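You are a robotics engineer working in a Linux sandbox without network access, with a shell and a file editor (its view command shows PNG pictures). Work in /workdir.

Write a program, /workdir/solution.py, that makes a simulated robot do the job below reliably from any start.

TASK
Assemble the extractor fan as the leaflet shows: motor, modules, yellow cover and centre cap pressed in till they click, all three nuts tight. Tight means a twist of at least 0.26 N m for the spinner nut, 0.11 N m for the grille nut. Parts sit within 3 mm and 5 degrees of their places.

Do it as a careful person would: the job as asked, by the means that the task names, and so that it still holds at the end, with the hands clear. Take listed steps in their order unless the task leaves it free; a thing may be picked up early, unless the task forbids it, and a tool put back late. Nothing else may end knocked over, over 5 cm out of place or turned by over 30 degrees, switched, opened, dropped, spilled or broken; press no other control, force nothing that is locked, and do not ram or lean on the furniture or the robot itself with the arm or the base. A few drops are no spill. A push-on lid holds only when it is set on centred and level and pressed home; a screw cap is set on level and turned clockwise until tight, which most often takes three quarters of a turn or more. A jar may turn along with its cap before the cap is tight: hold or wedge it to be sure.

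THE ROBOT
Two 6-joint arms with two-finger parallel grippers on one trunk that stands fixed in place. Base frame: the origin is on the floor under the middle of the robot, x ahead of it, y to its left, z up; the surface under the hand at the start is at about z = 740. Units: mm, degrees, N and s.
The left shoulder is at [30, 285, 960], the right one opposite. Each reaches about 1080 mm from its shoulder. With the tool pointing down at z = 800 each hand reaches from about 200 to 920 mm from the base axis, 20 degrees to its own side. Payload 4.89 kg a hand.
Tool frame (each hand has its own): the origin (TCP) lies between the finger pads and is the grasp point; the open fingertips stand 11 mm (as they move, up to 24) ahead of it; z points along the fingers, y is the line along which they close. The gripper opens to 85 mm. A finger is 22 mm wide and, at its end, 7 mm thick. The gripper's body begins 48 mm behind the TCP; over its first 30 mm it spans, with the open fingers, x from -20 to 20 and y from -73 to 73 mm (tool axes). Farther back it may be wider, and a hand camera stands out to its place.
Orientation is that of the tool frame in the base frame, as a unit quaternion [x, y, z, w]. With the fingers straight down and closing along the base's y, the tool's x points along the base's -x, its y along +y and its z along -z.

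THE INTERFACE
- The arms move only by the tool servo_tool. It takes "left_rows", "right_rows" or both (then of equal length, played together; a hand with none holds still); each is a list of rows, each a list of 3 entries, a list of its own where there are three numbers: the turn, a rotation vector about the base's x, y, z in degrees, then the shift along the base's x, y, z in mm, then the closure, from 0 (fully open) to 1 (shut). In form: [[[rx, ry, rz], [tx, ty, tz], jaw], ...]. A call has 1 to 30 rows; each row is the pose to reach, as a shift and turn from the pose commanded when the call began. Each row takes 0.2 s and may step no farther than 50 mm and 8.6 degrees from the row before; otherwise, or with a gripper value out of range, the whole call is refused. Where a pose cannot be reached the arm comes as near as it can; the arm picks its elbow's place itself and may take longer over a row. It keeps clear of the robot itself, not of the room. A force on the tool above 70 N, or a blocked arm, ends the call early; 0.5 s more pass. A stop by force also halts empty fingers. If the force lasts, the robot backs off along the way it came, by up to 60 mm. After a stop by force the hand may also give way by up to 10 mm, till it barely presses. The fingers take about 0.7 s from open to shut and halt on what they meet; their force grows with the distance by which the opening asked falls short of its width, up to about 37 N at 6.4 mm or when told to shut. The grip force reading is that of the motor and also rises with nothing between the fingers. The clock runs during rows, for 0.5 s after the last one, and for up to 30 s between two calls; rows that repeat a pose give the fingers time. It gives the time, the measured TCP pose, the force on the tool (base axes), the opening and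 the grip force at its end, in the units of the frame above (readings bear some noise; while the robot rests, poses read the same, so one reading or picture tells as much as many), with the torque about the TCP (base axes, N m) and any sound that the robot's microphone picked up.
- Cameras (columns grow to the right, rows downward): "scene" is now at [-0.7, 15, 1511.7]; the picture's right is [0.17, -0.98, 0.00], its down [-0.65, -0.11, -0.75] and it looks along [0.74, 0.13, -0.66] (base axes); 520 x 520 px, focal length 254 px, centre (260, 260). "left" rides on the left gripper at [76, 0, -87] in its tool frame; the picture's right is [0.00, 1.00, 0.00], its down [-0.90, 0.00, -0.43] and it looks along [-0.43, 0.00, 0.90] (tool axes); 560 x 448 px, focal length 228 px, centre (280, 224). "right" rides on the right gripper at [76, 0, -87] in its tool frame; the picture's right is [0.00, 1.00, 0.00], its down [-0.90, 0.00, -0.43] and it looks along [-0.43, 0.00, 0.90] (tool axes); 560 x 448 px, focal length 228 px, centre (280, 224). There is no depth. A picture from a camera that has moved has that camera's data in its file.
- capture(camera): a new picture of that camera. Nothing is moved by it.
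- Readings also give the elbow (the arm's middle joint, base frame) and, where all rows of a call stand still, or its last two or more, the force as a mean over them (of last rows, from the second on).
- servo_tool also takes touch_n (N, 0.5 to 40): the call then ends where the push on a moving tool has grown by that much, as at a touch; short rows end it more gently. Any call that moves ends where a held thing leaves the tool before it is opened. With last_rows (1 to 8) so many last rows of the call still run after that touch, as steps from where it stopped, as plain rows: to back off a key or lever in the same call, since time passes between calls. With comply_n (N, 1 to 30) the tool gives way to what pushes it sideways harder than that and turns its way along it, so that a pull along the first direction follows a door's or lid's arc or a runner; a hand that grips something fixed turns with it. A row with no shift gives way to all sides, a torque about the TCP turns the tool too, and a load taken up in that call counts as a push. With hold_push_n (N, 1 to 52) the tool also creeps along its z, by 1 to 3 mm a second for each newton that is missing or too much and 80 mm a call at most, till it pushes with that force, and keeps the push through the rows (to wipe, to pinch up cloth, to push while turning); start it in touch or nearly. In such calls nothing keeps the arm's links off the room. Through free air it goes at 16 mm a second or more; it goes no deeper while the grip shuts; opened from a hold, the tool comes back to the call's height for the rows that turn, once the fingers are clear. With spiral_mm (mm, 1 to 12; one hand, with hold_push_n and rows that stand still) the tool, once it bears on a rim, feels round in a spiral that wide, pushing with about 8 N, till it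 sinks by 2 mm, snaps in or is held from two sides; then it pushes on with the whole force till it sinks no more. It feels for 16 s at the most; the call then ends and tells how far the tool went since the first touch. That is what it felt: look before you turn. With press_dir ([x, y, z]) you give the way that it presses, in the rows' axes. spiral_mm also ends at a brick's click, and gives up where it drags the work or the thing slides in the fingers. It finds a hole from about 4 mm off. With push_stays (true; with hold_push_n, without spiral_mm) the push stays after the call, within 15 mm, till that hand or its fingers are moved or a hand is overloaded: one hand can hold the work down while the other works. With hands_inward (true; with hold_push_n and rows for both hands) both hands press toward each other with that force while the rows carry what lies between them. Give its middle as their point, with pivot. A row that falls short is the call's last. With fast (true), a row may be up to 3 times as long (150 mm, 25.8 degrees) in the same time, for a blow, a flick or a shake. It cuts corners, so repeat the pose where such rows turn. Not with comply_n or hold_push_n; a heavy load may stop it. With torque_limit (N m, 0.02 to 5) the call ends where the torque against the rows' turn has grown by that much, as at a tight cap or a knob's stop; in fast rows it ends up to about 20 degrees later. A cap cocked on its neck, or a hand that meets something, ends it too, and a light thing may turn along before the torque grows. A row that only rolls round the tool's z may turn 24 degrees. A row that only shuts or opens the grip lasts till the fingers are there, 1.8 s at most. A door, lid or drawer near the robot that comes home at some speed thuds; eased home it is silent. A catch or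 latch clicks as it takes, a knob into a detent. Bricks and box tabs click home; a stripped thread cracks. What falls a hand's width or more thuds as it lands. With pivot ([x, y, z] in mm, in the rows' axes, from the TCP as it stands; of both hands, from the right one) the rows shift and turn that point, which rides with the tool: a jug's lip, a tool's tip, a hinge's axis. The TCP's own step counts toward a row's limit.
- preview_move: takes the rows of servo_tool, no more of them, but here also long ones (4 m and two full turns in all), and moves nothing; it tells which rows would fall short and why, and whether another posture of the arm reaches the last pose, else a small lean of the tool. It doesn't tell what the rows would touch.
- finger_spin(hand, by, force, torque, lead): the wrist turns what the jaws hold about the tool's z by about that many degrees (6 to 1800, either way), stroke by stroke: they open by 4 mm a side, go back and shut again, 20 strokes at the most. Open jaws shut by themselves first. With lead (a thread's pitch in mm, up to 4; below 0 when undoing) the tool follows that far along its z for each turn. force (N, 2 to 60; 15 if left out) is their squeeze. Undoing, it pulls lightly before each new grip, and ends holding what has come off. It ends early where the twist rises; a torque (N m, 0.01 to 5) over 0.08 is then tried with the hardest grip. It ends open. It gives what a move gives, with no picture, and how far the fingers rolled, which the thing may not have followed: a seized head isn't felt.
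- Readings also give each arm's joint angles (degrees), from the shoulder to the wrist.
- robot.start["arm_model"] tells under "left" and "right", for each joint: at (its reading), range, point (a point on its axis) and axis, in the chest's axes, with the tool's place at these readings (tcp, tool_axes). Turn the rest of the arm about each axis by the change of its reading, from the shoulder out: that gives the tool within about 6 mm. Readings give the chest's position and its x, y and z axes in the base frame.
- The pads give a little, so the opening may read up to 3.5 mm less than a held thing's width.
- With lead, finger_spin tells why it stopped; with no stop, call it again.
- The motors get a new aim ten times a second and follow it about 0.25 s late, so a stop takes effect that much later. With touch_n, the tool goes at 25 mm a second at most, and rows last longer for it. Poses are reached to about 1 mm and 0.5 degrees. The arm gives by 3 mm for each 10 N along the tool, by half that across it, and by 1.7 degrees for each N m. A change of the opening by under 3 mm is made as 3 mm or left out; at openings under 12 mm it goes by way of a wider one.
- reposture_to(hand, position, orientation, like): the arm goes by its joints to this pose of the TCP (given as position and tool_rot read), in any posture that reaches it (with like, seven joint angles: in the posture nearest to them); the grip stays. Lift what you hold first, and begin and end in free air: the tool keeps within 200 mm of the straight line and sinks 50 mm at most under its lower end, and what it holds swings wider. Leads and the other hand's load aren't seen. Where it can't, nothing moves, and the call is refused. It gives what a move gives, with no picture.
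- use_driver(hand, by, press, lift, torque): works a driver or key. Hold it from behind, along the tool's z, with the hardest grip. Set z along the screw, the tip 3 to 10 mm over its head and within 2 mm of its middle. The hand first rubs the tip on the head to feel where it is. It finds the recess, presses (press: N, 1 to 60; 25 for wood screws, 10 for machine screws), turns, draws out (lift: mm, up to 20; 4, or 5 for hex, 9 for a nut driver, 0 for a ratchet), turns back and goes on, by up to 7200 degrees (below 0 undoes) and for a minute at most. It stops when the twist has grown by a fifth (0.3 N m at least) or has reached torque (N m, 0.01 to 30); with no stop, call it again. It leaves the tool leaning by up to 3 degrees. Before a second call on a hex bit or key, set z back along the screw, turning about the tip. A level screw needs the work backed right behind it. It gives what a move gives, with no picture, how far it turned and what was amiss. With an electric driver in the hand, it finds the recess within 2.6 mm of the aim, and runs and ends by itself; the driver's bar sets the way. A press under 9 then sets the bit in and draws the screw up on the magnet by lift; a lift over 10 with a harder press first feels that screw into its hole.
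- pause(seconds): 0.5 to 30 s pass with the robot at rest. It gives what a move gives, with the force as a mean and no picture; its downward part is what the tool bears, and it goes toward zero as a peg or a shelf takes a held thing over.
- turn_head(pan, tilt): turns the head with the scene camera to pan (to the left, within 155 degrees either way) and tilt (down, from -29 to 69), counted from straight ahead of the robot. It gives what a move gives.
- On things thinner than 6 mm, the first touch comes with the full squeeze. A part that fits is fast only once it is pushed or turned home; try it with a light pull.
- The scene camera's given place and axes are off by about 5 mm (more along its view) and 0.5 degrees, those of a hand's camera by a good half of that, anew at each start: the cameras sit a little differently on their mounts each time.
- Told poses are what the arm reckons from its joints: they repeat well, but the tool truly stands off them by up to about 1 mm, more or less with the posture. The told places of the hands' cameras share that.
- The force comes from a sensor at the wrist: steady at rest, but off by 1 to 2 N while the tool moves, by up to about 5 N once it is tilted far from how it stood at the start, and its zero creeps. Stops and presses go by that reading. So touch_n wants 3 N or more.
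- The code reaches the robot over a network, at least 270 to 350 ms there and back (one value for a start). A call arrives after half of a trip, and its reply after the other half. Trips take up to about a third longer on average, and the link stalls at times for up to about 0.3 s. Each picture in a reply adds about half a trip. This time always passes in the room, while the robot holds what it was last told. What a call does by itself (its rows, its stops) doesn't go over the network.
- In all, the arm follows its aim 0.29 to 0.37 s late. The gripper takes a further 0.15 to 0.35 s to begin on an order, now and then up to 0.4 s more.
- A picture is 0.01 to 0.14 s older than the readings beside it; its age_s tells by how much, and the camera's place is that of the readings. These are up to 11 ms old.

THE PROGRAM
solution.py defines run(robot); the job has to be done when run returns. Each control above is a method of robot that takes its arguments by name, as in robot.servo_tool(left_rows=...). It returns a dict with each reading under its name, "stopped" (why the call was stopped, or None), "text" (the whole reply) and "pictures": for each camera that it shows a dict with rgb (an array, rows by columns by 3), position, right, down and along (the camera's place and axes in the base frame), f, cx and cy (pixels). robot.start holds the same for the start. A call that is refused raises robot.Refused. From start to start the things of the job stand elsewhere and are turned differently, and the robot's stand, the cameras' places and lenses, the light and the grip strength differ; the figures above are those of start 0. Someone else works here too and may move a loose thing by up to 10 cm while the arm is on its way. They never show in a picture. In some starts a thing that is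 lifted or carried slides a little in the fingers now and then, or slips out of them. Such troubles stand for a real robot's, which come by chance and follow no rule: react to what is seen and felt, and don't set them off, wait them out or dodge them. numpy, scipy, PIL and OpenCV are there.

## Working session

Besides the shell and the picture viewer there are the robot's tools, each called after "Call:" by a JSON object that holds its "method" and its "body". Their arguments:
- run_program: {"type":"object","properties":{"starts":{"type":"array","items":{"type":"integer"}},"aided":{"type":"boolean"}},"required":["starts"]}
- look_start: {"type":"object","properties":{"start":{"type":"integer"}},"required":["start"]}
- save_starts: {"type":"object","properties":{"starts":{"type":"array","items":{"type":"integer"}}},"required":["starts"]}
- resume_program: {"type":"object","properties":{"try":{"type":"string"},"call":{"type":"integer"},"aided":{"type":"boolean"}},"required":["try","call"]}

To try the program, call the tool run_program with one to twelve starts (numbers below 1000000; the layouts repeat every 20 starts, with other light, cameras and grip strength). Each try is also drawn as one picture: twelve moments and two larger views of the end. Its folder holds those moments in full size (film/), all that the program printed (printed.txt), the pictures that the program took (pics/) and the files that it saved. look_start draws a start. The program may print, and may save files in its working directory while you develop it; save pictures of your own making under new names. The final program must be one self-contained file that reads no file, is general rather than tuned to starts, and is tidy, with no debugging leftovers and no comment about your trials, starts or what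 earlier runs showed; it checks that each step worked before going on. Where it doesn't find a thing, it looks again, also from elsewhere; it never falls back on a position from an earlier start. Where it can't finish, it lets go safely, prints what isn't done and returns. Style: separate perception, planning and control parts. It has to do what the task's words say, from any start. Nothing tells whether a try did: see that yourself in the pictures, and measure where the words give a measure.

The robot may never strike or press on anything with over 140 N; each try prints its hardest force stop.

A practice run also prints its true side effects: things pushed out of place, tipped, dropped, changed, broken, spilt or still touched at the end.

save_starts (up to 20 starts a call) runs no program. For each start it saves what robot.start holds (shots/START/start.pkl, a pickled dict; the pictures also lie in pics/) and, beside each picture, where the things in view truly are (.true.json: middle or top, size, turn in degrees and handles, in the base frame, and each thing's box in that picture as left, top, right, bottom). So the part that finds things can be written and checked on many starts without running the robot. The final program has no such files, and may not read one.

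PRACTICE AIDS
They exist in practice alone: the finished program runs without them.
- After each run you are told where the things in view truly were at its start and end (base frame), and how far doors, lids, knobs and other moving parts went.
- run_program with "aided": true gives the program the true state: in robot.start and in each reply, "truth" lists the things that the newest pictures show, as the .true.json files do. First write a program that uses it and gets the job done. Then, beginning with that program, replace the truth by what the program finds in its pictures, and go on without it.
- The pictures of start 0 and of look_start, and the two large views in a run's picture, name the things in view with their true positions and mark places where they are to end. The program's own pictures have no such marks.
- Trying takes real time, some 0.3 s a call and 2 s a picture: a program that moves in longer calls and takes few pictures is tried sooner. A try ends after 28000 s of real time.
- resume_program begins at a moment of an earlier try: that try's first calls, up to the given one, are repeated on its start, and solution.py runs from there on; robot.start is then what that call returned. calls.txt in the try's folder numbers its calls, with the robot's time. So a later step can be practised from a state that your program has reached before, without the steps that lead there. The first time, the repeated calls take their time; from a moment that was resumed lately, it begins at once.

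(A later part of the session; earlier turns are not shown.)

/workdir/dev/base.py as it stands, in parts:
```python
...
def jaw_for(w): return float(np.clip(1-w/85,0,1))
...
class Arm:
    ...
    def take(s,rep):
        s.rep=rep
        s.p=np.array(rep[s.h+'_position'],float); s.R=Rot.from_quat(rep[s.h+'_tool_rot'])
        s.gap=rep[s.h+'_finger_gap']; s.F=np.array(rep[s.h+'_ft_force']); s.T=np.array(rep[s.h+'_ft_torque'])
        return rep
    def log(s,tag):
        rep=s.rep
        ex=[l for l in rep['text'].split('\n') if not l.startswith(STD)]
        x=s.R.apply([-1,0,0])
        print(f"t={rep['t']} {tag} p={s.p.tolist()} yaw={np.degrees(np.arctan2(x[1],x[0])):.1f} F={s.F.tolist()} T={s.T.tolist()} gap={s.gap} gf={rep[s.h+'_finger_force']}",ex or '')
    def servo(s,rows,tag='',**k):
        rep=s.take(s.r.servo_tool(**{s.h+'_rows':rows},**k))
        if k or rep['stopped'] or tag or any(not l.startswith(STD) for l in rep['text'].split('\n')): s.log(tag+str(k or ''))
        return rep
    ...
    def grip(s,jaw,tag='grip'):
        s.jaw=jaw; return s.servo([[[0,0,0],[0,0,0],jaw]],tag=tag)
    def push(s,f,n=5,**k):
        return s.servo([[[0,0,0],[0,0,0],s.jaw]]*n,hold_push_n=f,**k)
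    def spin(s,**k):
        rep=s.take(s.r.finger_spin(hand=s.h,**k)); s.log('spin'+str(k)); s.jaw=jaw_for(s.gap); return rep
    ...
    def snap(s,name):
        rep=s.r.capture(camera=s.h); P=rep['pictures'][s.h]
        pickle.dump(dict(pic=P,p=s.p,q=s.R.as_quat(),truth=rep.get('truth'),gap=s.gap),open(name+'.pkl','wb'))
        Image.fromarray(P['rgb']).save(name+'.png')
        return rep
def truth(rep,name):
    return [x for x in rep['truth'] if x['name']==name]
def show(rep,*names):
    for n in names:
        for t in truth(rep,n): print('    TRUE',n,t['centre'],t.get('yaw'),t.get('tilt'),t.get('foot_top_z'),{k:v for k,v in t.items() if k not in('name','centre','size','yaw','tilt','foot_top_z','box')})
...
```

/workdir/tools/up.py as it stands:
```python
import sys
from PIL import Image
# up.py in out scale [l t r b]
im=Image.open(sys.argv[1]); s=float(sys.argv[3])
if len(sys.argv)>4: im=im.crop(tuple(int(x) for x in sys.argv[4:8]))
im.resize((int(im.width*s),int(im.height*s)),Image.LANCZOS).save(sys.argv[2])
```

Call:
{"method": "resume_program", "body": {"try": "005_start3", "call": 36, "aided": true}}

```text
start 3: the program ran to its end; ended at 238 s after 27 calls; force stops 0; side effects: none; picture: runs/006_start3/film.png
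truly, at the start (base frame, mm): fan housing middle [580.0, 50.0, 802.0], turned -24.0 degrees; fan impeller middle [713.0, -233.0, 760.0], turned -92.0 degrees; motor capacitor middle [586.0, -360.0, 760.0], turned -92.0 degrees; insect screen middle [560.0, 320.0, 753.0], turned -90.0 degrees; front grille middle [725.0, 320.0, 778.0], turned -90.0 degrees; fan motor middle [720.0, -389.0, 782.0], turned -92.0 degrees; spinner nut middle [645.0, -397.0, 750.0], turned -92.0 degrees; timer module middle [601.0, -210.0, 756.0], turned -92.0 degrees; humidity sensor middle [606.0, -269.0, 756.0], turned -79.0 degrees; terminal cover middle [526.0, -223.0, 752.0], turned -92.0 degrees; grille nut middle [523.0, -313.0, 750.0], turned -92.0 degrees; grille nut middle [520.0, -388.0, 750.0], turned -92.0 degrees; centre cap middle [648.0, -322.0, 750.0], turned -92.0 degrees; module tray middle [628.0, -301.0, 745.0], turned -92.0 degrees; green parts tray middle [665.0, 320.0, 745.0], turned -90.0 degrees; yellow t-shirt middle [933.0, -405.0, 776.0], its own corners (two of the hem, then the upper outer ends) [[854.0, -410.0, 745.0], [926.0, -402.0, 745.0], [983.0, -504.0, 745.0], [878.0, -329.0, 745.0]], the middle of its top edge [1017.0, -428.0, 749.0], 21% lying open
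truly, at the end (base frame, mm): fan housing middle [581.0, 46.0, 802.0], turned -24.0 degrees; fan impeller middle [580.0, 47.0, 816.0], turned -92.0 degrees; insect screen middle [560.0, 320.0, 753.0], turned -90.0 degrees; front grille middle [725.0, 320.0, 778.0], turned -90.0 degrees; fan motor middle [581.0, 46.0, 804.0], turned -92.0 degrees; spinner nut middle [581.0, 46.0, 840.0], turned -90.0 degrees; timer module middle [601.0, -210.0, 756.0], turned -92.0 degrees; humidity sensor middle [606.0, -269.0, 756.0], turned -79.0 degrees; terminal cover middle [526.0, -223.0, 752.0], turned -92.0 degrees; grille nut middle [523.0, -313.0, 750.0], turned -92.0 degrees; centre cap middle [648.0, -322.0, 750.0], turned -92.0 degrees; green parts tray middle [665.0, 320.0, 745.0], turned -90.0 degrees; fan leaflet middle [944.0, -41.0, 873.0], turned -88.0 degrees; module tray middle [628.0, -301.0, 745.0], turned -92.0 degrees
1.0, 47.0, 880.0] -91.0 0 [873.0, 886.0] {}
    fine [ 0.6 -0.7  0.2] [ 0.4  0.4 -0. ] [ 0.   -0.11 -0.11]
t=110.9 {'touch_n': 4} p=[579.6, 47.2, 864.1] yaw=-0.2 F=[0.1, 0.0, 1.1] T=[0.02, 0.05, -0.01] gap=21.4 gf=32.7 ["stopped in row 8 (right hand): the force on the tool changed by as much as was asked; the commanded pose now lies on the row's line, as far along as the tool got"]
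    TRUE spinner nut [580.0, 47.0, 843.0] -92.0 0 [837.0, 850.0] {}
t=113.8 {'hold_push_n': 6} p=[579.6, 47.2, 864.1] yaw=-0.2 F=[-0.7, -0.7, 4.8] T=[-0.01, 0.08, -0.01] gap=21.4 gf=32.0 
    TRUE spinner nut [580.0, 47.0, 843.0] -92.0 0 [837.0, 850.0] {}
t=143.7 spin{'by': 360, 'force': 15, 'lead': 1.0, 'torque': 0.2} p=[580.4, 47.3, 863.0] yaw=0.1 F=[-0.3, 0.1, 0.2] T=[-0.02, -0.02, -0.01] gap=32.4 gf=0.0 ['fingers rolled: 360.0', 'strokes: 4']
    TRUE spinner nut [580.0, 47.0, 843.0] -90.0 0 [836.0, 849.0] {}
    TRUE fan impeller [580.0, 48.0, 816.0] -92.0 0 [800.0, 832.0] {}
    TRUE fan motor [580.0, 47.0, 804.0] -92.0 0 [766.0, 842.0] {}
    TRUE fan housing [580.0, 47.0, 802.0] -24.0 0 [740.0, 864.0] {}
t=175.3 spin{'by': 360, 'force': 15, 'lead': 1.0, 'torque': 0.2} p=[580.8, 47.0, 862.2] yaw=-0.2 F=[-0.7, -0.4, 0.4] T=[0.06, -0.09, 0.0] gap=32.4 gf=0.0 ['fingers rolled: 360.0', 'strokes: 4']
    TRUE spinner nut [581.0, 47.0, 842.0] -90.0 0 [835.0, 848.0] {}
    TRUE fan impeller [580.0, 48.0, 816.0] -92.0 0 [800.0, 832.0] {}
    TRUE fan motor [581.0, 47.0, 804.0] -92.0 0 [766.0, 842.0] {}
    TRUE fan housing [581.0, 47.0, 802.0] -24.0 0 [740.0, 864.0] {}
t=206.2 spin{'by': 360, 'force': 15, 'lead': 1.0, 'torque': 0.2} p=[580.7, 46.6, 861.7] yaw=0.2 F=[0.3, -0.9, -0.1] T=[0.12, 0.05, -0.01] gap=32.4 gf=0.0 ['fingers rolled: 360.0', 'strokes: 4']
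    TRUE spinner nut [581.0, 47.0, 841.0] -90.0 0 [834.0, 847.0] {}
    TRUE fan impeller [581.0, 48.0, 816.0] -92.0 0 [800.0, 832.0] {}
    TRUE fan motor [581.0, 47.0, 804.0] -92.0 0 [766.0, 842.0] {}
    TRUE fan housing [581.0, 47.0, 802.0] -24.0 0 [740.0, 864.0] {}
t=237.1 spin{'by': 360, 'force': 15, 'lead': 1.0, 'torque': 0.2} p=[580.9, 46.1, 860.9] yaw=0.3 F=[0.0, -0.2, 0.2] T=[0.03, 0.0, -0.02] gap=32.4 gf=0.1 ['fingers rolled: 360.0', 'strokes: 4']
    TRUE spinner nut [581.0, 46.0, 840.0] -90.0 0 [834.0, 847.0] {}
    TRUE fan impeller [580.0, 47.0, 816.0] -92.0 0 [800.0, 832.0] {}
    TRUE fan motor [581.0, 46.0, 804.0] -92.0 0 [766.0, 842.0] {}
    TRUE fan housing [581.0, 46.0, 802.0] -24.0 0 [740.0, 864.0] {}
```

```bash
cd /workdir; tail -3 runs/006_start3/calls.txt; cat dev/base.py > solution.py; cat >> solution.py <<'E'
def roll(A,deg,dz=0,step=24,**k):
    n=int(np.ceil(abs(deg)/step)); z=A.R.apply([0,0,1.])
    return A.servo([[(z*deg*i/n).tolist(),(z*dz*i/n).tolist(),A.jaw] for i in range(1,n+1)],tag='roll',**k)
def run(robot):
    rep=robot.pause(seconds=0.5); robot.start=dict(robot.start,**{k:v for k,v in rep.items() if k not in('truth','pictures')})
    A=Arm(robot,'right')
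    for i in range(5):
        roll(A,-120 if i==0 else -240)
        A.grip(1.0)
        rep=roll(A,240,0.53,torque_limit=0.1)
        if rep['stopped']: break
        A.grip(jaw_for(32))
        show(A.snap(f'spin_{i}'),'spinner nut','fan housing')
    show(A.snap(f'spin_t'),'spinner nut','fan housing')
    for i in range(14):
        roll(A,4,0,step=2)
        if abs(A.T[2])>0.32: break
    show(A.snap(f'spin_u'),'spinner nut','fan housing')
E
```

```text
61 206.6 s capture
62 237.1 s finger_spin
63 237.5 s capture
```

Call:
{"method": "resume_program", "body": {"try": "006_start3", "call": 63, "aided": true}}

```text
start 3: the program ran to its end; ended at 289 s after 30 calls; force stops 0; side effects: xf nose is still touched; picture: runs/007_start3/film.png
truly, at the start (base frame, mm): fan housing middle [580.0, 50.0, 802.0], turned -24.0 degrees; fan impeller middle [713.0, -233.0, 760.0], turned -92.0 degrees; motor capacitor middle [586.0, -360.0, 760.0], turned -92.0 degrees; insect screen middle [560.0, 320.0, 753.0], turned -90.0 degrees; front grille middle [725.0, 320.0, 778.0], turned -90.0 degrees; fan motor middle [720.0, -389.0, 782.0], turned -92.0 degrees; spinner nut middle [645.0, -397.0, 750.0], turned -92.0 degrees; timer module middle [601.0, -210.0, 756.0], turned -92.0 degrees; humidity sensor middle [606.0, -269.0, 756.0], turned -79.0 degrees; terminal cover middle [526.0, -223.0, 752.0], turned -92.0 degrees; grille nut middle [523.0, -313.0, 750.0], turned -92.0 degrees; grille nut middle [520.0, -388.0, 750.0], turned -92.0 degrees; centre cap middle [648.0, -322.0, 750.0], turned -92.0 degrees; module tray middle [628.0, -301.0, 745.0], turned -92.0 degrees; green parts tray middle [665.0, 320.0, 745.0], turned -90.0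 degrees; yellow t-shirt middle [933.0, -405.0, 776.0], its own corners (two of the hem, then the upper outer ends) [[854.0, -410.0, 745.0], [926.0, -402.0, 745.0], [983.0, -504.0, 745.0], [878.0, -329.0, 745.0]], the middle of its top edge [1017.0, -428.0, 749.0], 21% lying open
truly, at the end (base frame, mm): fan housing middle [585.0, 39.0, 802.0], turned -25.0 degrees; fan impeller middle [585.0, 40.0, 816.0], turned -105.0 degrees; motor capacitor middle [586.0, -360.0, 760.0], turned -92.0 degrees; insect screen middle [560.0, 320.0, 753.0], turned -90.0 degrees; front grille middle [725.0, 320.0, 778.0], turned -90.0 degrees; fan motor middle [585.0, 39.0, 804.0], turned -105.0 degrees; spinner nut middle [585.0, 39.0, 839.0], turned -114.0 degrees; timer module middle [601.0, -210.0, 756.0], turned -92.0 degrees; humidity sensor middle [606.0, -269.0, 756.0], turned -79.0 degrees; terminal cover middle [526.0, -223.0, 752.0], turned -92.0 degrees; grille nut middle [523.0, -313.0, 750.0], turned -92.0 degrees; grille nut middle [520.0, -388.0, 750.0], turned -92.0 degrees; centre cap middle [648.0, -322.0, 750.0], turned -92.0 degrees; green parts tray middle [665.0, 320.0, 745.0], turned -90.0 degrees; fan leaflet middle [944.0, -41.0, 873.0], turned -88.0 degrees; module tray middle [628.0, -301.0, 745.0], turned -92.0 degrees
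.09] gap=21.4 gf=33.0 ['stopped in row 10 (right hand): the torque grew by the amount asked; the commanded pose is now the measured one']
    TRUE spinner nut [581.0, 46.0, 839.0] -76.0 0 [832.0, 845.0] {}
    TRUE fan housing [581.0, 46.0, 802.0] -24.0 0 [740.0, 864.0] {}
t=269.9 roll p=[580.6, 45.9, 859.0] yaw=-110.4 F=[-0.7, -0.3, 1.3] T=[0.04, -0.13, 0.12] gap=21.4 gf=32.7 
t=271.3 roll p=[580.6, 45.9, 859.0] yaw=-114.3 F=[-0.4, 0.3, 0.9] T=[-0.04, -0.08, 0.1] gap=21.4 gf=32.6 
t=272.8 roll p=[580.6, 45.9, 859.0] yaw=-118.5 F=[0.2, 0.6, 0.8] T=[-0.07, -0.06, 0.1] gap=21.4 gf=32.5 
t=274.2 roll p=[580.6, 45.9, 859.0] yaw=-122.4 F=[-0.2, -0.9, 0.5] T=[0.14, 0.05, 0.16] gap=21.4 gf=32.3 
t=275.7 roll p=[580.5, 45.9, 859.0] yaw=-126.5 F=[-0.1, 0.0, 1.2] T=[-0.02, 0.0, 0.1] gap=21.4 gf=32.9 
t=277.1 roll p=[580.5, 45.9, 859.0] yaw=-130.5 F=[1.0, 1.0, 0.6] T=[-0.03, 0.04, 0.09] gap=21.4 gf=32.5 
t=278.5 roll p=[580.5, 45.8, 858.9] yaw=-134.3 F=[-0.1, 0.0, 1.1] T=[-0.06, 0.01, 0.13] gap=21.4 gf=32.6 
t=279.9 roll p=[580.4, 45.9, 858.9] yaw=-138.3 F=[0.2, 0.3, 0.6] T=[-0.02, -0.02, 0.13] gap=21.4 gf=32.9 
t=281.4 roll p=[580.4, 45.8, 858.9] yaw=-142.2 F=[-0.3, 0.8, 1.1] T=[-0.16, -0.06, 0.14] gap=21.4 gf=32.4 
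t=282.9 roll p=[581.2, 45.2, 858.6] yaw=-144.7 F=[-1.2, 1.2, 0.7] T=[0.0, 0.04, 0.1] gap=21.4 gf=32.5 
t=284.3 roll p=[582.4, 43.2, 858.8] yaw=-145.2 F=[-0.1, 2.2, 0.2] T=[-0.17, -0.07, 0.05] gap=21.4 gf=32.7 ['right hand out of reach, approached as far as the arm can: row 2 (row 2: joint 6 at its end (1 is at the shoulder); short by 2.0 mm and 4.0 degrees)']
t=285.8 roll p=[583.2, 41.1, 858.7] yaw=-145.6 F=[-1.4, 2.6, 1.4] T=[-0.17, -0.1, 0.04] gap=21.4 gf=32.5 ['right hand out of reach, approached as far as the arm can: row 2 (row 2: joint 6 at its end (1 is at the shoulder); short by 2.0 mm and 4.0 degrees)']
t=287.2 roll p=[583.9, 39.9, 858.6] yaw=-145.6 F=[-0.7, 2.2, 0.2] T=[-0.1, -0.06, 0.05] gap=21.4 gf=32.5 ['right hand out of reach, approached as far as the arm can: row 2 (row 2: joint 6 at its end (1 is at the shoulder); short by 2.0 mm and 4.0 degrees)']
t=288.7 roll p=[585.4, 37.7, 858.7] yaw=-146.0 F=[-1.1, 2.5, 0.6] T=[-0.25, -0.05, 0.04] gap=21.4 gf=32.6 ['right hand out of reach, approached as far as the arm can: row 2 (row 2: joint 6 at its end (1 is at the shoulder); short by 2.0 mm and 4.0 degrees)']
    TRUE spinner nut [585.0, 39.0, 839.0] -114.0 0 [832.0, 845.0] {}
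    TRUE fan housing [585.0, 39.0, 802.0] -25.0 0 [740.0, 864.0] {}
```

```bash
cd /workdir; cut -c1-260 runs/007_start3/printed.txt | head -24
```

```text
t=241.1 roll p=[580.8, 45.9, 860.6] yaw=120.4 F=[0.5, 0.1, 0.9] T=[-0.01, 0.07, 0.0] gap=32.8 gf=0.1 
t=242.7 grip p=[580.9, 46.0, 860.8] yaw=120.3 F=[0.7, 0.0, 1.2] T=[0.03, 0.01, -0.02] gap=21.4 gf=33.2 
t=246.1 roll{'torque_limit': 0.1} p=[580.8, 46.0, 860.3] yaw=-119.7 F=[-0.3, -0.5, 0.9] T=[0.05, -0.1, 0.02] gap=21.4 gf=32.8 
t=248.1 grip p=[581.0, 46.1, 860.2] yaw=-119.8 F=[-0.6, -0.3, 1.0] T=[0.05, -0.09, -0.01] gap=31.6 gf=0.1 
    TRUE spinner nut [581.0, 46.0, 840.0] 31.0 0 [833.0, 846.0] {}
    TRUE fan housing [581.0, 46.0, 802.0] -24.0 0 [740.0, 864.0] {}
t=252.1 roll p=[581.1, 46.0, 860.2] yaw=120.3 F=[0.2, -0.3, 0.4] T=[0.04, 0.03, -0.01] gap=31.6 gf=0.0 
t=253.7 grip p=[581.1, 46.0, 860.2] yaw=120.2 F=[0.2, -0.1, 0.5] T=[0.02, 0.03, -0.01] gap=21.4 gf=33.0 
t=257.1 roll{'torque_limit': 0.1} p=[581.1, 46.3, 859.4] yaw=-119.6 F=[-1.2, 0.2, 1.5] T=[-0.13, -0.06, 0.02] gap=21.4 gf=33.0 
t=258.8 grip p=[581.1, 46.2, 859.4] yaw=-119.6 F=[-0.3, 0.2, 0.6] T=[-0.03, -0.05, 0.0] gap=31.6 gf=0.1 
    TRUE spinner nut [581.0, 46.0, 839.0] 151.0 0 [833.0, 846.0] {}
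    TRUE fan housing [581.0, 46.0, 802.0] -24.0 0 [740.0, 864.0] {}
t=262.7 roll p=[580.8, 46.2, 859.3] yaw=120.1 F=[0.0, -0.2, 0.5] T=[0.03, 0.0, 0.0] gap=31.6 gf=0.0 
t=264.4 grip p=[580.8, 46.2, 859.4] yaw=120.3 F=[0.2, -0.2, 0.7] T=[0.05, 0.02, 0.0] gap=21.4 gf=32.8 
t=267.5 roll{'torque_limit': 0.1} p=[580.7, 45.9, 859.0] yaw=-106.9 F=[0.8, -0.4, 0.4] T=[0.01, 0.16, -0.09] gap=21.4 gf=33.0 ['stopped in row 10 (right hand): the torque grew by the amount asked; the commanded pose is now the measured one']
    TRUE spinner nut [581.0, 46.0, 839.0] -76.0 0 [832.0, 845.0] {}
    TRUE fan housing [581.0, 46.0, 802.0] -24.0 0 [740.0, 864.0] {}
t=269.9 roll p=[580.6, 45.9, 859.0] yaw=-110.4 F=[-0.7, -0.3, 1.3] T=[0.04, -0.13, 0.12] gap=21.4 gf=32.7 
t=271.3 roll p=[580.6, 45.9, 859.0] yaw=-114.3 F=[-0.4, 0.3, 0.9] T=[-0.04, -0.08, 0.1] gap=21.4 gf=32.6 
t=272.8 roll p=[580.6, 45.9, 859.0] yaw=-118.5 F=[0.2, 0.6, 0.8] T=[-0.07, -0.06, 0.1] gap=21.4 gf=32.5 
t=274.2 roll p=[580.6, 45.9, 859.0] yaw=-122.4 F=[-0.2, -0.9, 0.5] T=[0.14, 0.05, 0.16] gap=21.4 gf=32.3 
t=275.7 roll p=[580.5, 45.9, 859.0] yaw=-126.5 F=[-0.1, 0.0, 1.2] T=[-0.02, 0.0, 0.1] gap=21.4 gf=32.9 
t=277.1 roll p=[580.5, 45.9, 859.0] yaw=-130.5 F=[1.0, 1.0, 0.6] T=[-0.03, 0.04, 0.09] gap=21.4 gf=32.5 
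t=278.5 roll p=[580.5, 45.8, 858.9] yaw=-134.3 F=[-0.1, 0.0, 1.1] T=[-0.06, 0.01, 0.13] gap=21.4 gf=32.6 
```

```bash
cd /workdir; cat >> dev/base.py <<'E'
def roll(A,deg,dz=0,step=24,tail=0,**k):
    n=int(np.ceil(abs(deg)/step)); z=A.R.apply([0,0,1.])
    rows=[[(z*deg*i/n).tolist(),(z*dz*i/n).tolist(),A.jaw] for i in range(1,n+1)]
    return A.servo(rows+[rows[-1]]*tail,tag='roll',**k)
def yaws(rep,*names):
    print('      ',[(t['name'].split()[-1],t['centre'],t['yaw'],t['tilt']) for n in names for t in truth(rep,n)])
def resume(robot):
    rep=robot.pause(seconds=0.5); robot.start=dict(robot.start,**{k:v for k,v in rep.items() if k not in('pictures',)})
E
cat dev/base.py > solution.py; cat >> solution.py <<'E'
def run(robot):
    resume(robot)
    A=Arm(robot,'right'); N=('spinner nut','fan impeller','fan motor','fan housing')
    roll(A,-190)
    for i in range(5):
        A.grip(1.0)
        rep=roll(A,320,0.71,torque_limit=0.08); yaws(rep,*N)
        x=A.R.apply([-1,0,0]); y=(np.degrees(np.arctan2(x[1],x[0]))+150)%360-150
        A.grip(jaw_for(32))
        roll(A,y-190)
        if rep['stopped']: break
    A.grip(1.0)
    for i in range(4):
        yaws(roll(A,10,0,step=5,tail=2),*N)
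    A.push(20)
    for i in range(10):
        yaws(roll(A,10,0,step=5,tail=2,hold_push_n=20),*N)
        if abs(A.T[2])>0.36: break
    show(A.snap(f'spin_u'),'spinner nut','fan housing')
E
```

```text
(no output)
```

Call:
{"method": "resume_program", "body": {"try": "006_start3", "call": 63, "aided": true}}

```text
start 3: the program ran to its end; ended at 302 s after 31 calls; force stops 0; side effects: xf wheel is still touched; xf nose is still touched; picture: runs/008_start3/film.png
truly, at the start (base frame, mm): fan housing middle [580.0, 50.0, 802.0], turned -24.0 degrees; fan impeller middle [713.0, -233.0, 760.0], turned -92.0 degrees; motor capacitor middle [586.0, -360.0, 760.0], turned -92.0 degrees; insect screen middle [560.0, 320.0, 753.0], turned -90.0 degrees; front grille middle [725.0, 320.0, 778.0], turned -90.0 degrees; fan motor middle [720.0, -389.0, 782.0], turned -92.0 degrees; spinner nut middle [645.0, -397.0, 750.0], turned -92.0 degrees; timer module middle [601.0, -210.0, 756.0], turned -92.0 degrees; humidity sensor middle [606.0, -269.0, 756.0], turned -79.0 degrees; terminal cover middle [526.0, -223.0, 752.0], turned -92.0 degrees; grille nut middle [523.0, -313.0, 750.0], turned -92.0 degrees; grille nut middle [520.0, -388.0, 750.0], turned -92.0 degrees; centre cap middle [648.0, -322.0, 750.0], turned -92.0 degrees; module tray middle [628.0, -301.0, 745.0], turned -92.0 degrees; green parts tray middle [665.0, 320.0, 745.0], turned -90.0 degrees; yellow t-shirt middle [933.0, -405.0, 776.0], its own corners (two of the hem, then the upper outer ends) [[854.0, -410.0, 745.0], [926.0, -402.0, 745.0], [983.0, -504.0, 745.0], [878.0, -329.0, 745.0]], the middle of its top edge [1017.0, -428.0, 749.0], 21% lying open
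truly, at the end (base frame, mm): fan housing middle [581.0, 47.0, 802.0], turned -24.0 degrees; fan impeller middle [581.0, 48.0, 816.0], turned -115.0 degrees; insect screen middle [560.0, 320.0, 753.0], turned -90.0 degrees; front grille middle [725.0, 320.0, 778.0], turned -90.0 degrees; fan motor middle [581.0, 47.0, 804.0], turned -114.0 degrees; spinner nut middle [581.0, 47.0, 839.0], turned -123.0 degrees; timer module middle [601.0, -210.0, 756.0], turned -92.0 degrees; humidity sensor middle [606.0, -269.0, 756.0], turned -79.0 degrees; terminal cover middle [526.0, -223.0, 752.0], turned -92.0 degrees; grille nut middle [523.0, -313.0, 750.0], turned -92.0 degrees; centre cap middle [648.0, -322.0, 750.0], turned -92.0 degrees; green parts tray middle [665.0, 320.0, 745.0], turned -90.0 degrees; fan leaflet middle [944.0, -41.0, 873.0], turned -88.0 degrees; module tray middle [628.0, -301.0, 745.0], turned -92.0 degrees
      [('nut', [580.0, 47.0, 839.0], -106.0, 0), ('impeller', [580.0, 48.0, 816.0], -101.0, 0), ('motor', [580.0, 47.0, 804.0], -101.0, 0), ('housing', [580.0, 47.0, 802.0], -24.0, 0)]
t=289.8 roll{'hold_push_n': 20} p=[581.1, 45.6, 856.2] yaw=113.4 F=[-3.4, -5.9, 19.9] T=[-0.07, -0.08, 0.1] gap=21.8 gf=32.7 
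       [('nut', [581.0, 47.0, 839.0], -109.0, 0), ('impeller', [580.0, 48.0, 816.0], -103.0, 0), ('motor', [581.0, 47.0, 804.0], -103.0, 0), ('housing', [580.0, 47.0, 802.0], -24.0, 0)]
t=291.6 roll{'hold_push_n': 20} p=[580.8, 46.6, 856.3] yaw=103.3 F=[-5.8, -4.4, 22.1] T=[-0.16, -0.01, 0.07] gap=21.4 gf=32.9 
       [('nut', [581.0, 47.0, 839.0], -110.0, 0), ('impeller', [581.0, 48.0, 816.0], -104.0, 0), ('motor', [581.0, 47.0, 804.0], -104.0, 0), ('housing', [581.0, 47.0, 802.0], -24.0, 0)]
t=293.5 roll{'hold_push_n': 20} p=[580.9, 47.4, 856.4] yaw=93.4 F=[-6.0, -0.8, 22.1] T=[-0.21, -0.02, 0.09] gap=21.4 gf=32.6 
       [('nut', [581.0, 47.0, 839.0], -114.0, 0), ('impeller', [581.0, 48.0, 816.0], -107.0, 0), ('motor', [581.0, 47.0, 804.0], -106.0, 0), ('housing', [581.0, 47.0, 802.0], -24.0, 0)]
t=295.3 roll{'hold_push_n': 20} p=[580.8, 48.2, 856.5] yaw=83.4 F=[-0.2, 2.1, 20.2] T=[-0.12, -0.01, 0.12] gap=21.8 gf=32.5 
       [('nut', [581.0, 47.0, 839.0], -117.0, 0), ('impeller', [581.0, 48.0, 816.0], -109.0, 0), ('motor', [581.0, 47.0, 804.0], -109.0, 0), ('housing', [581.0, 47.0, 802.0], -24.0, 0)]
t=297.1 roll{'hold_push_n': 20} p=[581.4, 48.9, 856.3] yaw=73.3 F=[-1.8, 2.4, 20.7] T=[-0.14, -0.24, 0.11] gap=21.8 gf=32.7 
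       [('nut', [581.0, 47.0, 839.0], -119.0, 0), ('impeller', [581.0, 48.0, 816.0], -111.0, 0), ('motor', [581.0, 47.0, 804.0], -111.0, 0), ('housing', [581.0, 47.0, 802.0], -24.0, 0)]
t=298.9 roll{'hold_push_n': 20} p=[581.9, 49.3, 856.3] yaw=63.4 F=[1.5, 6.3, 19.4] T=[-0.2, -0.37, 0.12] gap=21.4 gf=32.5 
       [('nut', [581.0, 47.0, 839.0], -121.0, 0), ('impeller', [581.0, 48.0, 816.0], -113.0, 0), ('motor', [581.0, 47.0, 804.0], -112.0, 0), ('housing', [581.0, 47.0, 802.0], -24.0, 0)]
t=300.8 roll{'hold_push_n': 20} p=[582.4, 48.7, 856.6] yaw=53.4 F=[2.2, 5.0, 18.6] T=[-0.04, -0.18, 0.13] gap=21.4 gf=32.4 
       [('nut', [581.0, 47.0, 839.0], -123.0, 0), ('impeller', [581.0, 48.0, 816.0], -115.0, 0), ('motor', [581.0, 47.0, 804.0], -114.0, 0), ('housing', [581.0, 47.0, 802.0], -24.0, 0)]
    TRUE spinner nut [581.0, 47.0, 839.0] -123.0 0 [832.0, 845.0] {}
    TRUE fan housing [581.0, 47.0, 802.0] -24.0 0 [740.0, 864.0] {}
```

```bash
cd /workdir; cut -c1-230 runs/008_start3/printed.txt | head -30
```

```text
t=241.6 roll p=[580.9, 46.0, 860.5] yaw=-169.6 F=[0.0, -0.4, 0.1] T=[0.06, 0.01, 0.0] gap=32.4 gf=0.0 
t=243.2 grip p=[580.9, 46.1, 860.6] yaw=-169.7 F=[0.1, -0.3, 0.2] T=[0.01, -0.02, 0.01] gap=21.8 gf=32.9 
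t=247.5 roll{'torque_limit': 0.08} p=[580.9, 46.0, 859.9] yaw=-129.6 F=[-0.9, 0.0, 1.2] T=[-0.17, -0.05, 0.01] gap=21.4 gf=32.3 
       [('nut', [581.0, 46.0, 839.0], -48.0, 0), ('impeller', [580.0, 47.0, 816.0], -92.0, 0), ('motor', [581.0, 46.0, 804.0], -92.0, 0), ('housing', [581.0, 46.0, 802.0], -24.0, 0)]
t=249.5 grip p=[581.0, 46.0, 859.9] yaw=-129.6 F=[0.1, 0.2, 1.0] T=[-0.02, 0.03, -0.01] gap=31.6 gf=0.1 
t=253.3 roll p=[580.8, 46.1, 860.0] yaw=-170.2 F=[-0.3, 0.1, 0.5] T=[-0.02, -0.03, 0.01] gap=32.0 gf=0.0 
t=255.2 grip p=[581.0, 46.1, 859.9] yaw=-170.2 F=[-0.7, 0.9, 0.7] T=[0.08, -0.08, 0.02] gap=21.4 gf=32.6 
t=259.0 roll{'torque_limit': 0.08} p=[581.0, 46.0, 858.9] yaw=-130.1 F=[-0.7, -0.5, 0.7] T=[0.04, -0.12, 0.02] gap=21.4 gf=33.3 
       [('nut', [581.0, 46.0, 839.0], -8.0, 0), ('impeller', [580.0, 47.0, 816.0], -92.0, 0), ('motor', [581.0, 46.0, 804.0], -92.0, 0), ('housing', [581.0, 46.0, 802.0], -24.0, 0)]
t=260.6 grip p=[581.0, 46.0, 858.9] yaw=-130.1 F=[-0.3, -0.5, 0.8] T=[0.08, -0.05, -0.01] gap=31.6 gf=0.1 
t=264.6 roll p=[581.0, 46.1, 859.2] yaw=-169.9 F=[-0.5, 0.0, 0.4] T=[0.01, -0.07, 0.0] gap=31.6 gf=0.1 
t=266.2 grip p=[580.6, 46.0, 859.3] yaw=-170.0 F=[-0.7, 0.4, 0.9] T=[-0.05, -0.1, -0.01] gap=21.8 gf=32.4 
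t=268.1 roll{'torque_limit': 0.08} p=[580.8, 45.6, 859.2] yaw=112.4 F=[1.4, -1.6, 0.6] T=[-0.22, 0.18, 0.01] gap=21.4 gf=32.6 ['stopped in row 6 (right hand): the torque grew by the amount asked; the commanded pose is now the meas
       [('nut', [580.0, 46.0, 839.0], -68.0, 0), ('impeller', [580.0, 47.0, 816.0], -93.0, 0), ('motor', [580.0, 46.0, 804.0], -92.0, 0), ('housing', [580.0, 46.0, 802.0], -24.0, 0)]
t=269.7 grip p=[580.7, 46.9, 859.2] yaw=115.3 F=[0.3, -0.4, 0.6] T=[0.05, 0.04, -0.01] gap=31.6 gf=0.1 
t=271.6 roll p=[580.9, 46.8, 859.2] yaw=-166.8 F=[-0.1, 0.0, 0.4] T=[0.02, 0.0, -0.01] gap=31.6 gf=0.0 
t=273.2 grip p=[580.9, 46.7, 859.4] yaw=-166.9 F=[0.3, -1.4, 0.8] T=[0.03, 0.01, 0.0] gap=21.8 gf=32.9 
t=275.0 roll p=[581.0, 46.6, 859.4] yaw=-177.0 F=[0.5, -1.0, 0.7] T=[0.09, 0.09, 0.05] gap=21.8 gf=33.1 
       [('nut', [580.0, 47.0, 839.0], -75.0, 0), ('impeller', [580.0, 48.0, 816.0], -93.0, 0), ('motor', [580.0, 47.0, 804.0], -92.0, 0), ('housing', [580.0, 47.0, 802.0], -24.0, 0)]
t=276.9 roll p=[580.9, 46.5, 859.4] yaw=173.1 F=[-0.4, -0.1, 0.3] T=[-0.02, -0.05, 0.07] gap=21.8 gf=32.6 
       [('nut', [580.0, 47.0, 839.0], -85.0, 0), ('impeller', [580.0, 48.0, 816.0], -93.0, 0), ('motor', [580.0, 47.0, 804.0], -93.0, 0), ('housing', [580.0, 47.0, 802.0], -24.0, 0)]
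t=278.7 roll p=[581.0, 46.5, 859.3] yaw=163.2 F=[0.0, 0.0, 0.9] T=[-0.02, 0.02, 0.07] gap=21.8 gf=33.1 
       [('nut', [580.0, 47.0, 839.0], -95.0, 0), ('impeller', [580.0, 48.0, 816.0], -95.0, 0), ('motor', [580.0, 47.0, 804.0], -94.0, 0), ('housing', [580.0, 47.0, 802.0], -24.0, 0)]
t=280.5 roll p=[581.0, 46.5, 859.3] yaw=153.4 F=[0.6, 0.6, 1.3] T=[-0.14, 0.12, 0.08] gap=21.8 gf=32.9 
       [('nut', [580.0, 47.0, 839.0], -100.0, 0), ('impeller', [580.0, 48.0, 816.0], -96.0, 0), ('motor', [580.0, 47.0, 804.0], -96.0, 0), ('housing', [580.0, 47.0, 802.0], -24.0, 0)]
t=282.5 {'hold_push_n': 20} p=[581.0, 46.5, 859.2] yaw=153.3 F=[-3.8, -2.7, 19.9] T=[-0.11, 0.19, 0.01] gap=21.8 gf=32.2 
t=284.3 roll{'hold_push_n': 20} p=[581.4, 46.4, 857.2] yaw=143.0 F=[-1.7, -2.4, 17.3] T=[-0.1, 0.04, -0.01] gap=21.4 gf=33.5 
       [('nut', [580.0, 47.0, 839.0], -100.0, 0), ('impeller', [580.0, 48.0, 816.0], -96.0, 0), ('motor', [580.0, 47.0, 804.0], -96.0, 0), ('housing', [580.0, 47.0, 802.0], -24.0, 0)]
t=286.1 roll{'hold_push_n': 20} p=[581.4, 45.8, 856.2] yaw=133.2 F=[-1.8, -5.7, 20.9] T=[-0.25, 0.17, 0.14] gap=21.4 gf=32.8 
       [('nut', [580.0, 47.0, 839.0], -103.0, 0), ('impeller', [580.0, 48.0, 816.0], -98.0, 0), ('motor', [580.0, 47.0, 804.0], -98.0, 0), ('housing', [580.0, 47.0, 802.0], -24.0, 0)]
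```

```bash
cd /workdir; grep -n "27[01]\.[0-9] s" runs/008_start3/calls.txt; cat dev/base.py > solution.py; cat >> solution.py <<'E'
def run(robot):
    resume(robot)
    A=Arm(robot,'right'); N=('spinner nut','fan impeller','fan motor','fan housing')
    roll(A,60)
    yaws(A.spin(by=180,force=60,lead=0.8,torque=0.3),*N); print(A.rep['text'][-600:])
    yaws(A.spin(by=90,force=60,lead=0.8,torque=0.3),*N)
    A.grip(1.0)
    for st in (5,10,20):
        yaws(roll(A,40,0,step=st,torque_limit=0.3),*N)
        A.grip(jaw_for(32)); roll(A,-30); A.grip(1.0)
    show(A.snap(f'spin_u'),'spinner nut','fan housing')
E
```

```text
77:77 271.6 s servo_tool
```

Call:
{"method": "resume_program", "body": {"try": "008_start3", "call": 77, "aided": true}}

```text
start 3: the program ran to its end; ended at 323 s after 18 calls; force stops 0; side effects: xf nose is still touched; picture: runs/009_start3/film.png
truly, at the start (base frame, mm): fan housing middle [580.0, 50.0, 802.0], turned -24.0 degrees; fan impeller middle [713.0, -233.0, 760.0], turned -92.0 degrees; motor capacitor middle [586.0, -360.0, 760.0], turned -92.0 degrees; insect screen middle [560.0, 320.0, 753.0], turned -90.0 degrees; front grille middle [725.0, 320.0, 778.0], turned -90.0 degrees; fan motor middle [720.0, -389.0, 782.0], turned -92.0 degrees; spinner nut middle [645.0, -397.0, 750.0], turned -92.0 degrees; timer module middle [601.0, -210.0, 756.0], turned -92.0 degrees; humidity sensor middle [606.0, -269.0, 756.0], turned -79.0 degrees; terminal cover middle [526.0, -223.0, 752.0], turned -92.0 degrees; grille nut middle [523.0, -313.0, 750.0], turned -92.0 degrees; grille nut middle [520.0, -388.0, 750.0], turned -92.0 degrees; centre cap middle [648.0, -322.0, 750.0], turned -92.0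 degrees; module tray middle [628.0, -301.0, 745.0], turned -92.0 degrees; green parts tray middle [665.0, 320.0, 745.0], turned -90.0 degrees; yellow t-shirt middle [933.0, -405.0, 776.0], its own corners (two of the hem, then the upper outer ends) [[854.0, -410.0, 745.0], [926.0, -402.0, 745.0], [983.0, -504.0, 745.0], [878.0, -329.0, 745.0]], the middle of its top edge [1017.0, -428.0, 749.0], 21% lying open
truly, at the end (base frame, mm): fan housing middle [580.0, 46.0, 802.0], turned -26.0 degrees; fan impeller middle [580.0, 47.0, 816.0], turned -113.0 degrees; insect screen middle [560.0, 320.0, 753.0], turned -90.0 degrees; front grille middle [725.0, 320.0, 778.0], turned -90.0 degrees; fan motor middle [580.0, 46.0, 804.0], turned -113.0 degrees; spinner nut middle [580.0, 46.0, 839.0], turned -117.0 degrees; timer module middle [601.0, -210.0, 756.0], turned -92.0 degrees; humidity sensor middle [606.0, -269.0, 756.0], turned -79.0 degrees; terminal cover middle [526.0, -223.0, 752.0], turned -92.0 degrees; grille nut middle [523.0, -313.0, 750.0], turned -92.0 degrees; centre cap middle [648.0, -322.0, 750.0], turned -92.0 degrees; green parts tray middle [665.0, 320.0, 745.0], turned -90.0 degrees; fan leaflet middle [944.0, -41.0, 873.0], turned -88.0 degrees; module tray middle [628.0, -301.0, 745.0], turned -92.0 degrees
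using', [580.0, 47.0, 802.0], -25.0, 0)]
t=302.4 grip p=[581.0, 46.2, 859.0] yaw=-69.6 F=[-1.1, -0.5, 1.9] T=[-0.02, 0.08, 0.0] gap=21.4 gf=32.6 
t=303.7 roll{'torque_limit': 0.3} p=[580.9, 46.2, 858.9] yaw=-72.0 F=[-0.1, -0.5, 0.5] T=[0.07, 0.02, -0.1] gap=21.4 gf=32.6 ['stopped in row 3 (right hand): the torque grew by the amount asked; the commanded pose is now the measured one']
       [('nut', [580.0, 47.0, 839.0], -128.0, 0), ('impeller', [581.0, 48.0, 816.0], -110.0, 0), ('motor', [580.0, 47.0, 804.0], -109.0, 0), ('housing', [580.0, 47.0, 802.0], -25.0, 0)]
t=305.3 grip p=[580.9, 46.2, 858.9] yaw=-72.0 F=[0.0, -0.7, 0.3] T=[0.1, 0.02, -0.01] gap=31.6 gf=0.1 
t=306.8 roll p=[580.9, 46.2, 858.8] yaw=-41.7 F=[-0.1, 0.5, 0.3] T=[-0.07, 0.0, -0.01] gap=31.6 gf=0.0 
t=308.4 grip p=[581.0, 46.2, 858.8] yaw=-41.8 F=[0.5, 0.7, 0.9] T=[-0.13, 0.08, 0.04] gap=21.4 gf=32.5 
t=310.7 roll{'torque_limit': 0.3} p=[580.7, 46.1, 858.5] yaw=-74.8 F=[0.0, -0.7, 0.8] T=[0.04, -0.04, -0.13] gap=21.4 gf=32.7 ['stopped in row 4 (right hand): the torque grew by the amount asked; the commanded pose is now the measured one']
       [('nut', [580.0, 47.0, 839.0], -132.0, 0), ('impeller', [581.0, 48.0, 816.0], -113.0, 0), ('motor', [580.0, 47.0, 804.0], -113.0, 0), ('housing', [580.0, 47.0, 802.0], -27.0, 0)]
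t=312.3 grip p=[580.7, 46.1, 858.5] yaw=-74.6 F=[-0.3, -0.4, 0.4] T=[0.05, -0.05, -0.01] gap=31.6 gf=0.0 
t=313.8 roll p=[580.7, 46.1, 858.5] yaw=-44.2 F=[-0.2, 0.3, 0.5] T=[-0.05, -0.02, -0.01] gap=31.6 gf=0.1 
t=315.6 grip p=[580.8, 46.1, 858.5] yaw=-44.3 F=[1.2, 1.3, 0.5] T=[0.02, -0.1, 0.01] gap=21.4 gf=32.9 
t=316.9 roll{'torque_limit': 0.3} p=[580.7, 46.1, 858.4] yaw=-50.8 F=[0.5, -0.2, 0.7] T=[0.02, 0.06, -0.2] gap=21.4 gf=32.6 ['stopped in row 2 (right hand): the torque grew by the amount asked; the commanded pose is now the measured one']
       [('nut', [580.0, 47.0, 839.0], -119.0, 0), ('impeller', [580.0, 48.0, 816.0], -113.0, 0), ('motor', [580.0, 47.0, 804.0], -113.0, 0), ('housing', [580.0, 47.0, 802.0], -26.0, 0)]
t=318.6 grip p=[580.8, 46.0, 858.4] yaw=-48.4 F=[0.0, -0.3, 1.1] T=[0.05, -0.01, -0.01] gap=31.6 gf=0.1 
t=320.0 roll p=[580.8, 46.1, 858.5] yaw=-18.2 F=[-0.1, -0.6, 0.6] T=[0.08, -0.01, 0.0] gap=32.0 gf=0.0 
t=321.9 grip p=[580.8, 46.1, 858.5] yaw=-18.3 F=[0.1, -0.2, 0.9] T=[0.1, 0.03, -0.01] gap=21.4 gf=32.4 
    TRUE spinner nut [580.0, 46.0, 839.0] -117.0 0 [832.0, 845.0] {}
    TRUE fan housing [580.0, 46.0, 802.0] -26.0 0 [740.0, 864.0] {}
```

```bash
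cd /workdir; cut -c1-330 runs/009_start3/printed.txt | head -8
```

```text
t=274.6 roll p=[581.0, 46.6, 859.2] yaw=133.0 F=[1.0, -0.1, 0.7] T=[0.02, 0.15, 0.01] gap=31.6 gf=0.0 
t=285.8 spin{'by': 180, 'force': 60, 'lead': 0.8, 'torque': 0.3} p=[581.1, 46.3, 858.8] yaw=-47.0 F=[-0.5, 0.0, 0.8] T=[0.0, -0.06, 0.0] gap=32.8 gf=0.1 ['fingers rolled: 180.0', 'strokes: 2']
       [('nut', [580.0, 47.0, 839.0], -123.0, 0), ('impeller', [581.0, 48.0, 816.0], -105.0, 0), ('motor', [580.0, 47.0, 804.0], -105.0, 0), ('housing', [580.0, 47.0, 802.0], -25.0, 0)]
 0.1
left_joint angles: [-12.4, -8.2, 0.0, 111.3, 103.1, 90.0, -12.4]
left_elbow: [1.8, 400.0, 1381.0]
right_position: [581.1, 46.3, 858.8]
right_tool_rot: [0.399, 0.917, 0.007, -0.009]
```

```bash
cd /workdir; cut -c1-330 runs/009_start3/printed.txt | sed -n 14,26p; python3 tools/up.py runs/009_start3/spin_u.png tmp/a.png 5 200 190 360 340
```

```text
right_joint angles: [30.4, 36.0, 0.0, 85.2, 121.2, 88.8, 77.5]
right_elbow: [271.9, -288.1, 1304.1]
chest position: [-0.0, -0.1, 960.1]
chest axes: [[1.0, 0.0, 0.0], [0.0, 1.0, 0.0], [0.0, 0.0, 1.0]]
head pan, tilt: [1.5, 49.3]
fingers rolled: 180.0
strokes: 2
t=300.7 spin{'by': 90, 'force': 60, 'lead': 0.8, 'torque': 0.3} p=[581.0, 46.2, 858.9] yaw=-69.6 F=[0.0, -0.3, 0.6] T=[0.05, 0.0, -0.01] gap=33.5 gf=0.1 ['fingers rolled: 16.0', 'strokes: 2', 'stopped: the twist at the wrist rose to the torque asked for']
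       [('nut', [580.0, 47.0, 839.0], -127.0, 0), ('impeller', [581.0, 48.0, 816.0], -109.0, 0), ('motor', [580.0, 47.0, 804.0], -108.0, 0), ('housing', [580.0, 47.0, 802.0], -25.0, 0)]
t=302.4 grip p=[581.0, 46.2, 859.0] yaw=-69.6 F=[-1.1, -0.5, 1.9] T=[-0.02, 0.08, 0.0] gap=21.4 gf=32.6 
t=303.7 roll{'torque_limit': 0.3} p=[580.9, 46.2, 858.9] yaw=-72.0 F=[-0.1, -0.5, 0.5] T=[0.07, 0.02, -0.1] gap=21.4 gf=32.6 ['stopped in row 3 (right hand): the torque grew by the amount asked; the commanded pose is now the measured one']
       [('nut', [580.0, 47.0, 839.0], -128.0, 0), ('impeller', [581.0, 48.0, 816.0], -110.0, 0), ('motor', [580.0, 47.0, 804.0], -109.0, 0), ('housing', [580.0, 47.0, 802.0], -25.0, 0)]
t=305.3 grip p=[580.9, 46.2, 858.9] yaw=-72.0 F=[0.0, -0.7, 0.3] T=[0.1, 0.02, -0.01] gap=31.6 gf=0.1 
```

View /workdir/tmp/a.png

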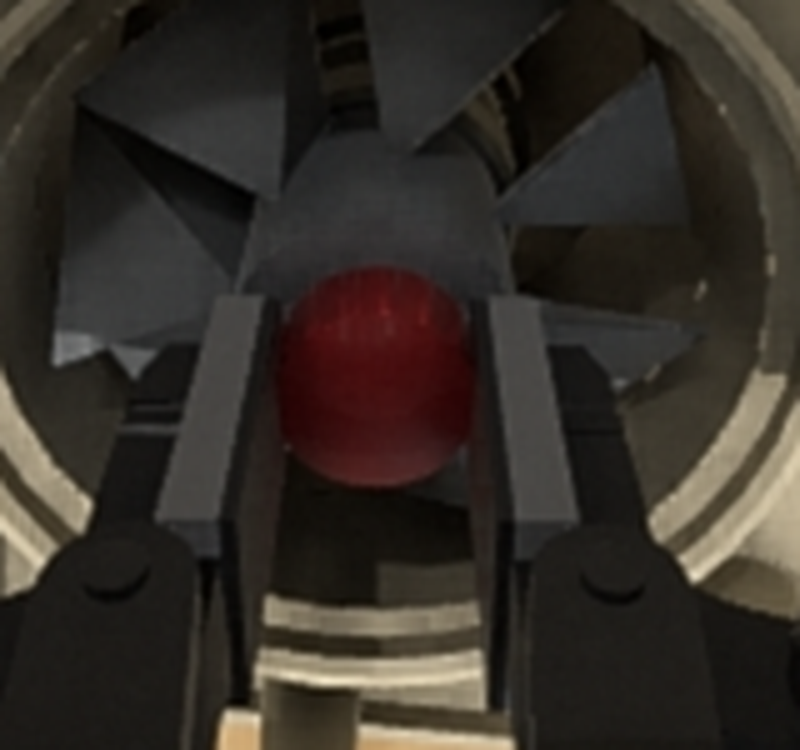

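```bash
cd /workdir; cat dev/base.py > solution.py; cat >> solution.py <<'E'
def rel(rep):
    n,m,h=[truth(rep,x)[0] for x in ('spinner nut','fan motor','fan housing')]
    print('      nut',n['yaw'],'motor',m['yaw'],'rel',n['yaw']-m['yaw'],'housing',h['yaw'],h['centre'])
def run(robot):
    resume(robot)
    A=Arm(robot,'right')
    for T in (0.08,0.12,0.16,0.2,0.24,0.28,0.32,0.36):
        A.grip(1.0,tag='')
        rel(roll(A,45,0,step=1.5,torque_limit=T))
        A.grip(jaw_for(30),tag='')
    A.grip(1.0)
    rel(roll(A,20,0,step=2))
    for i in range(3):
        A.take(robot.pause(seconds=0.5)); A.log('pause'); rel(A.rep)
E
```

```text
(no output)
```

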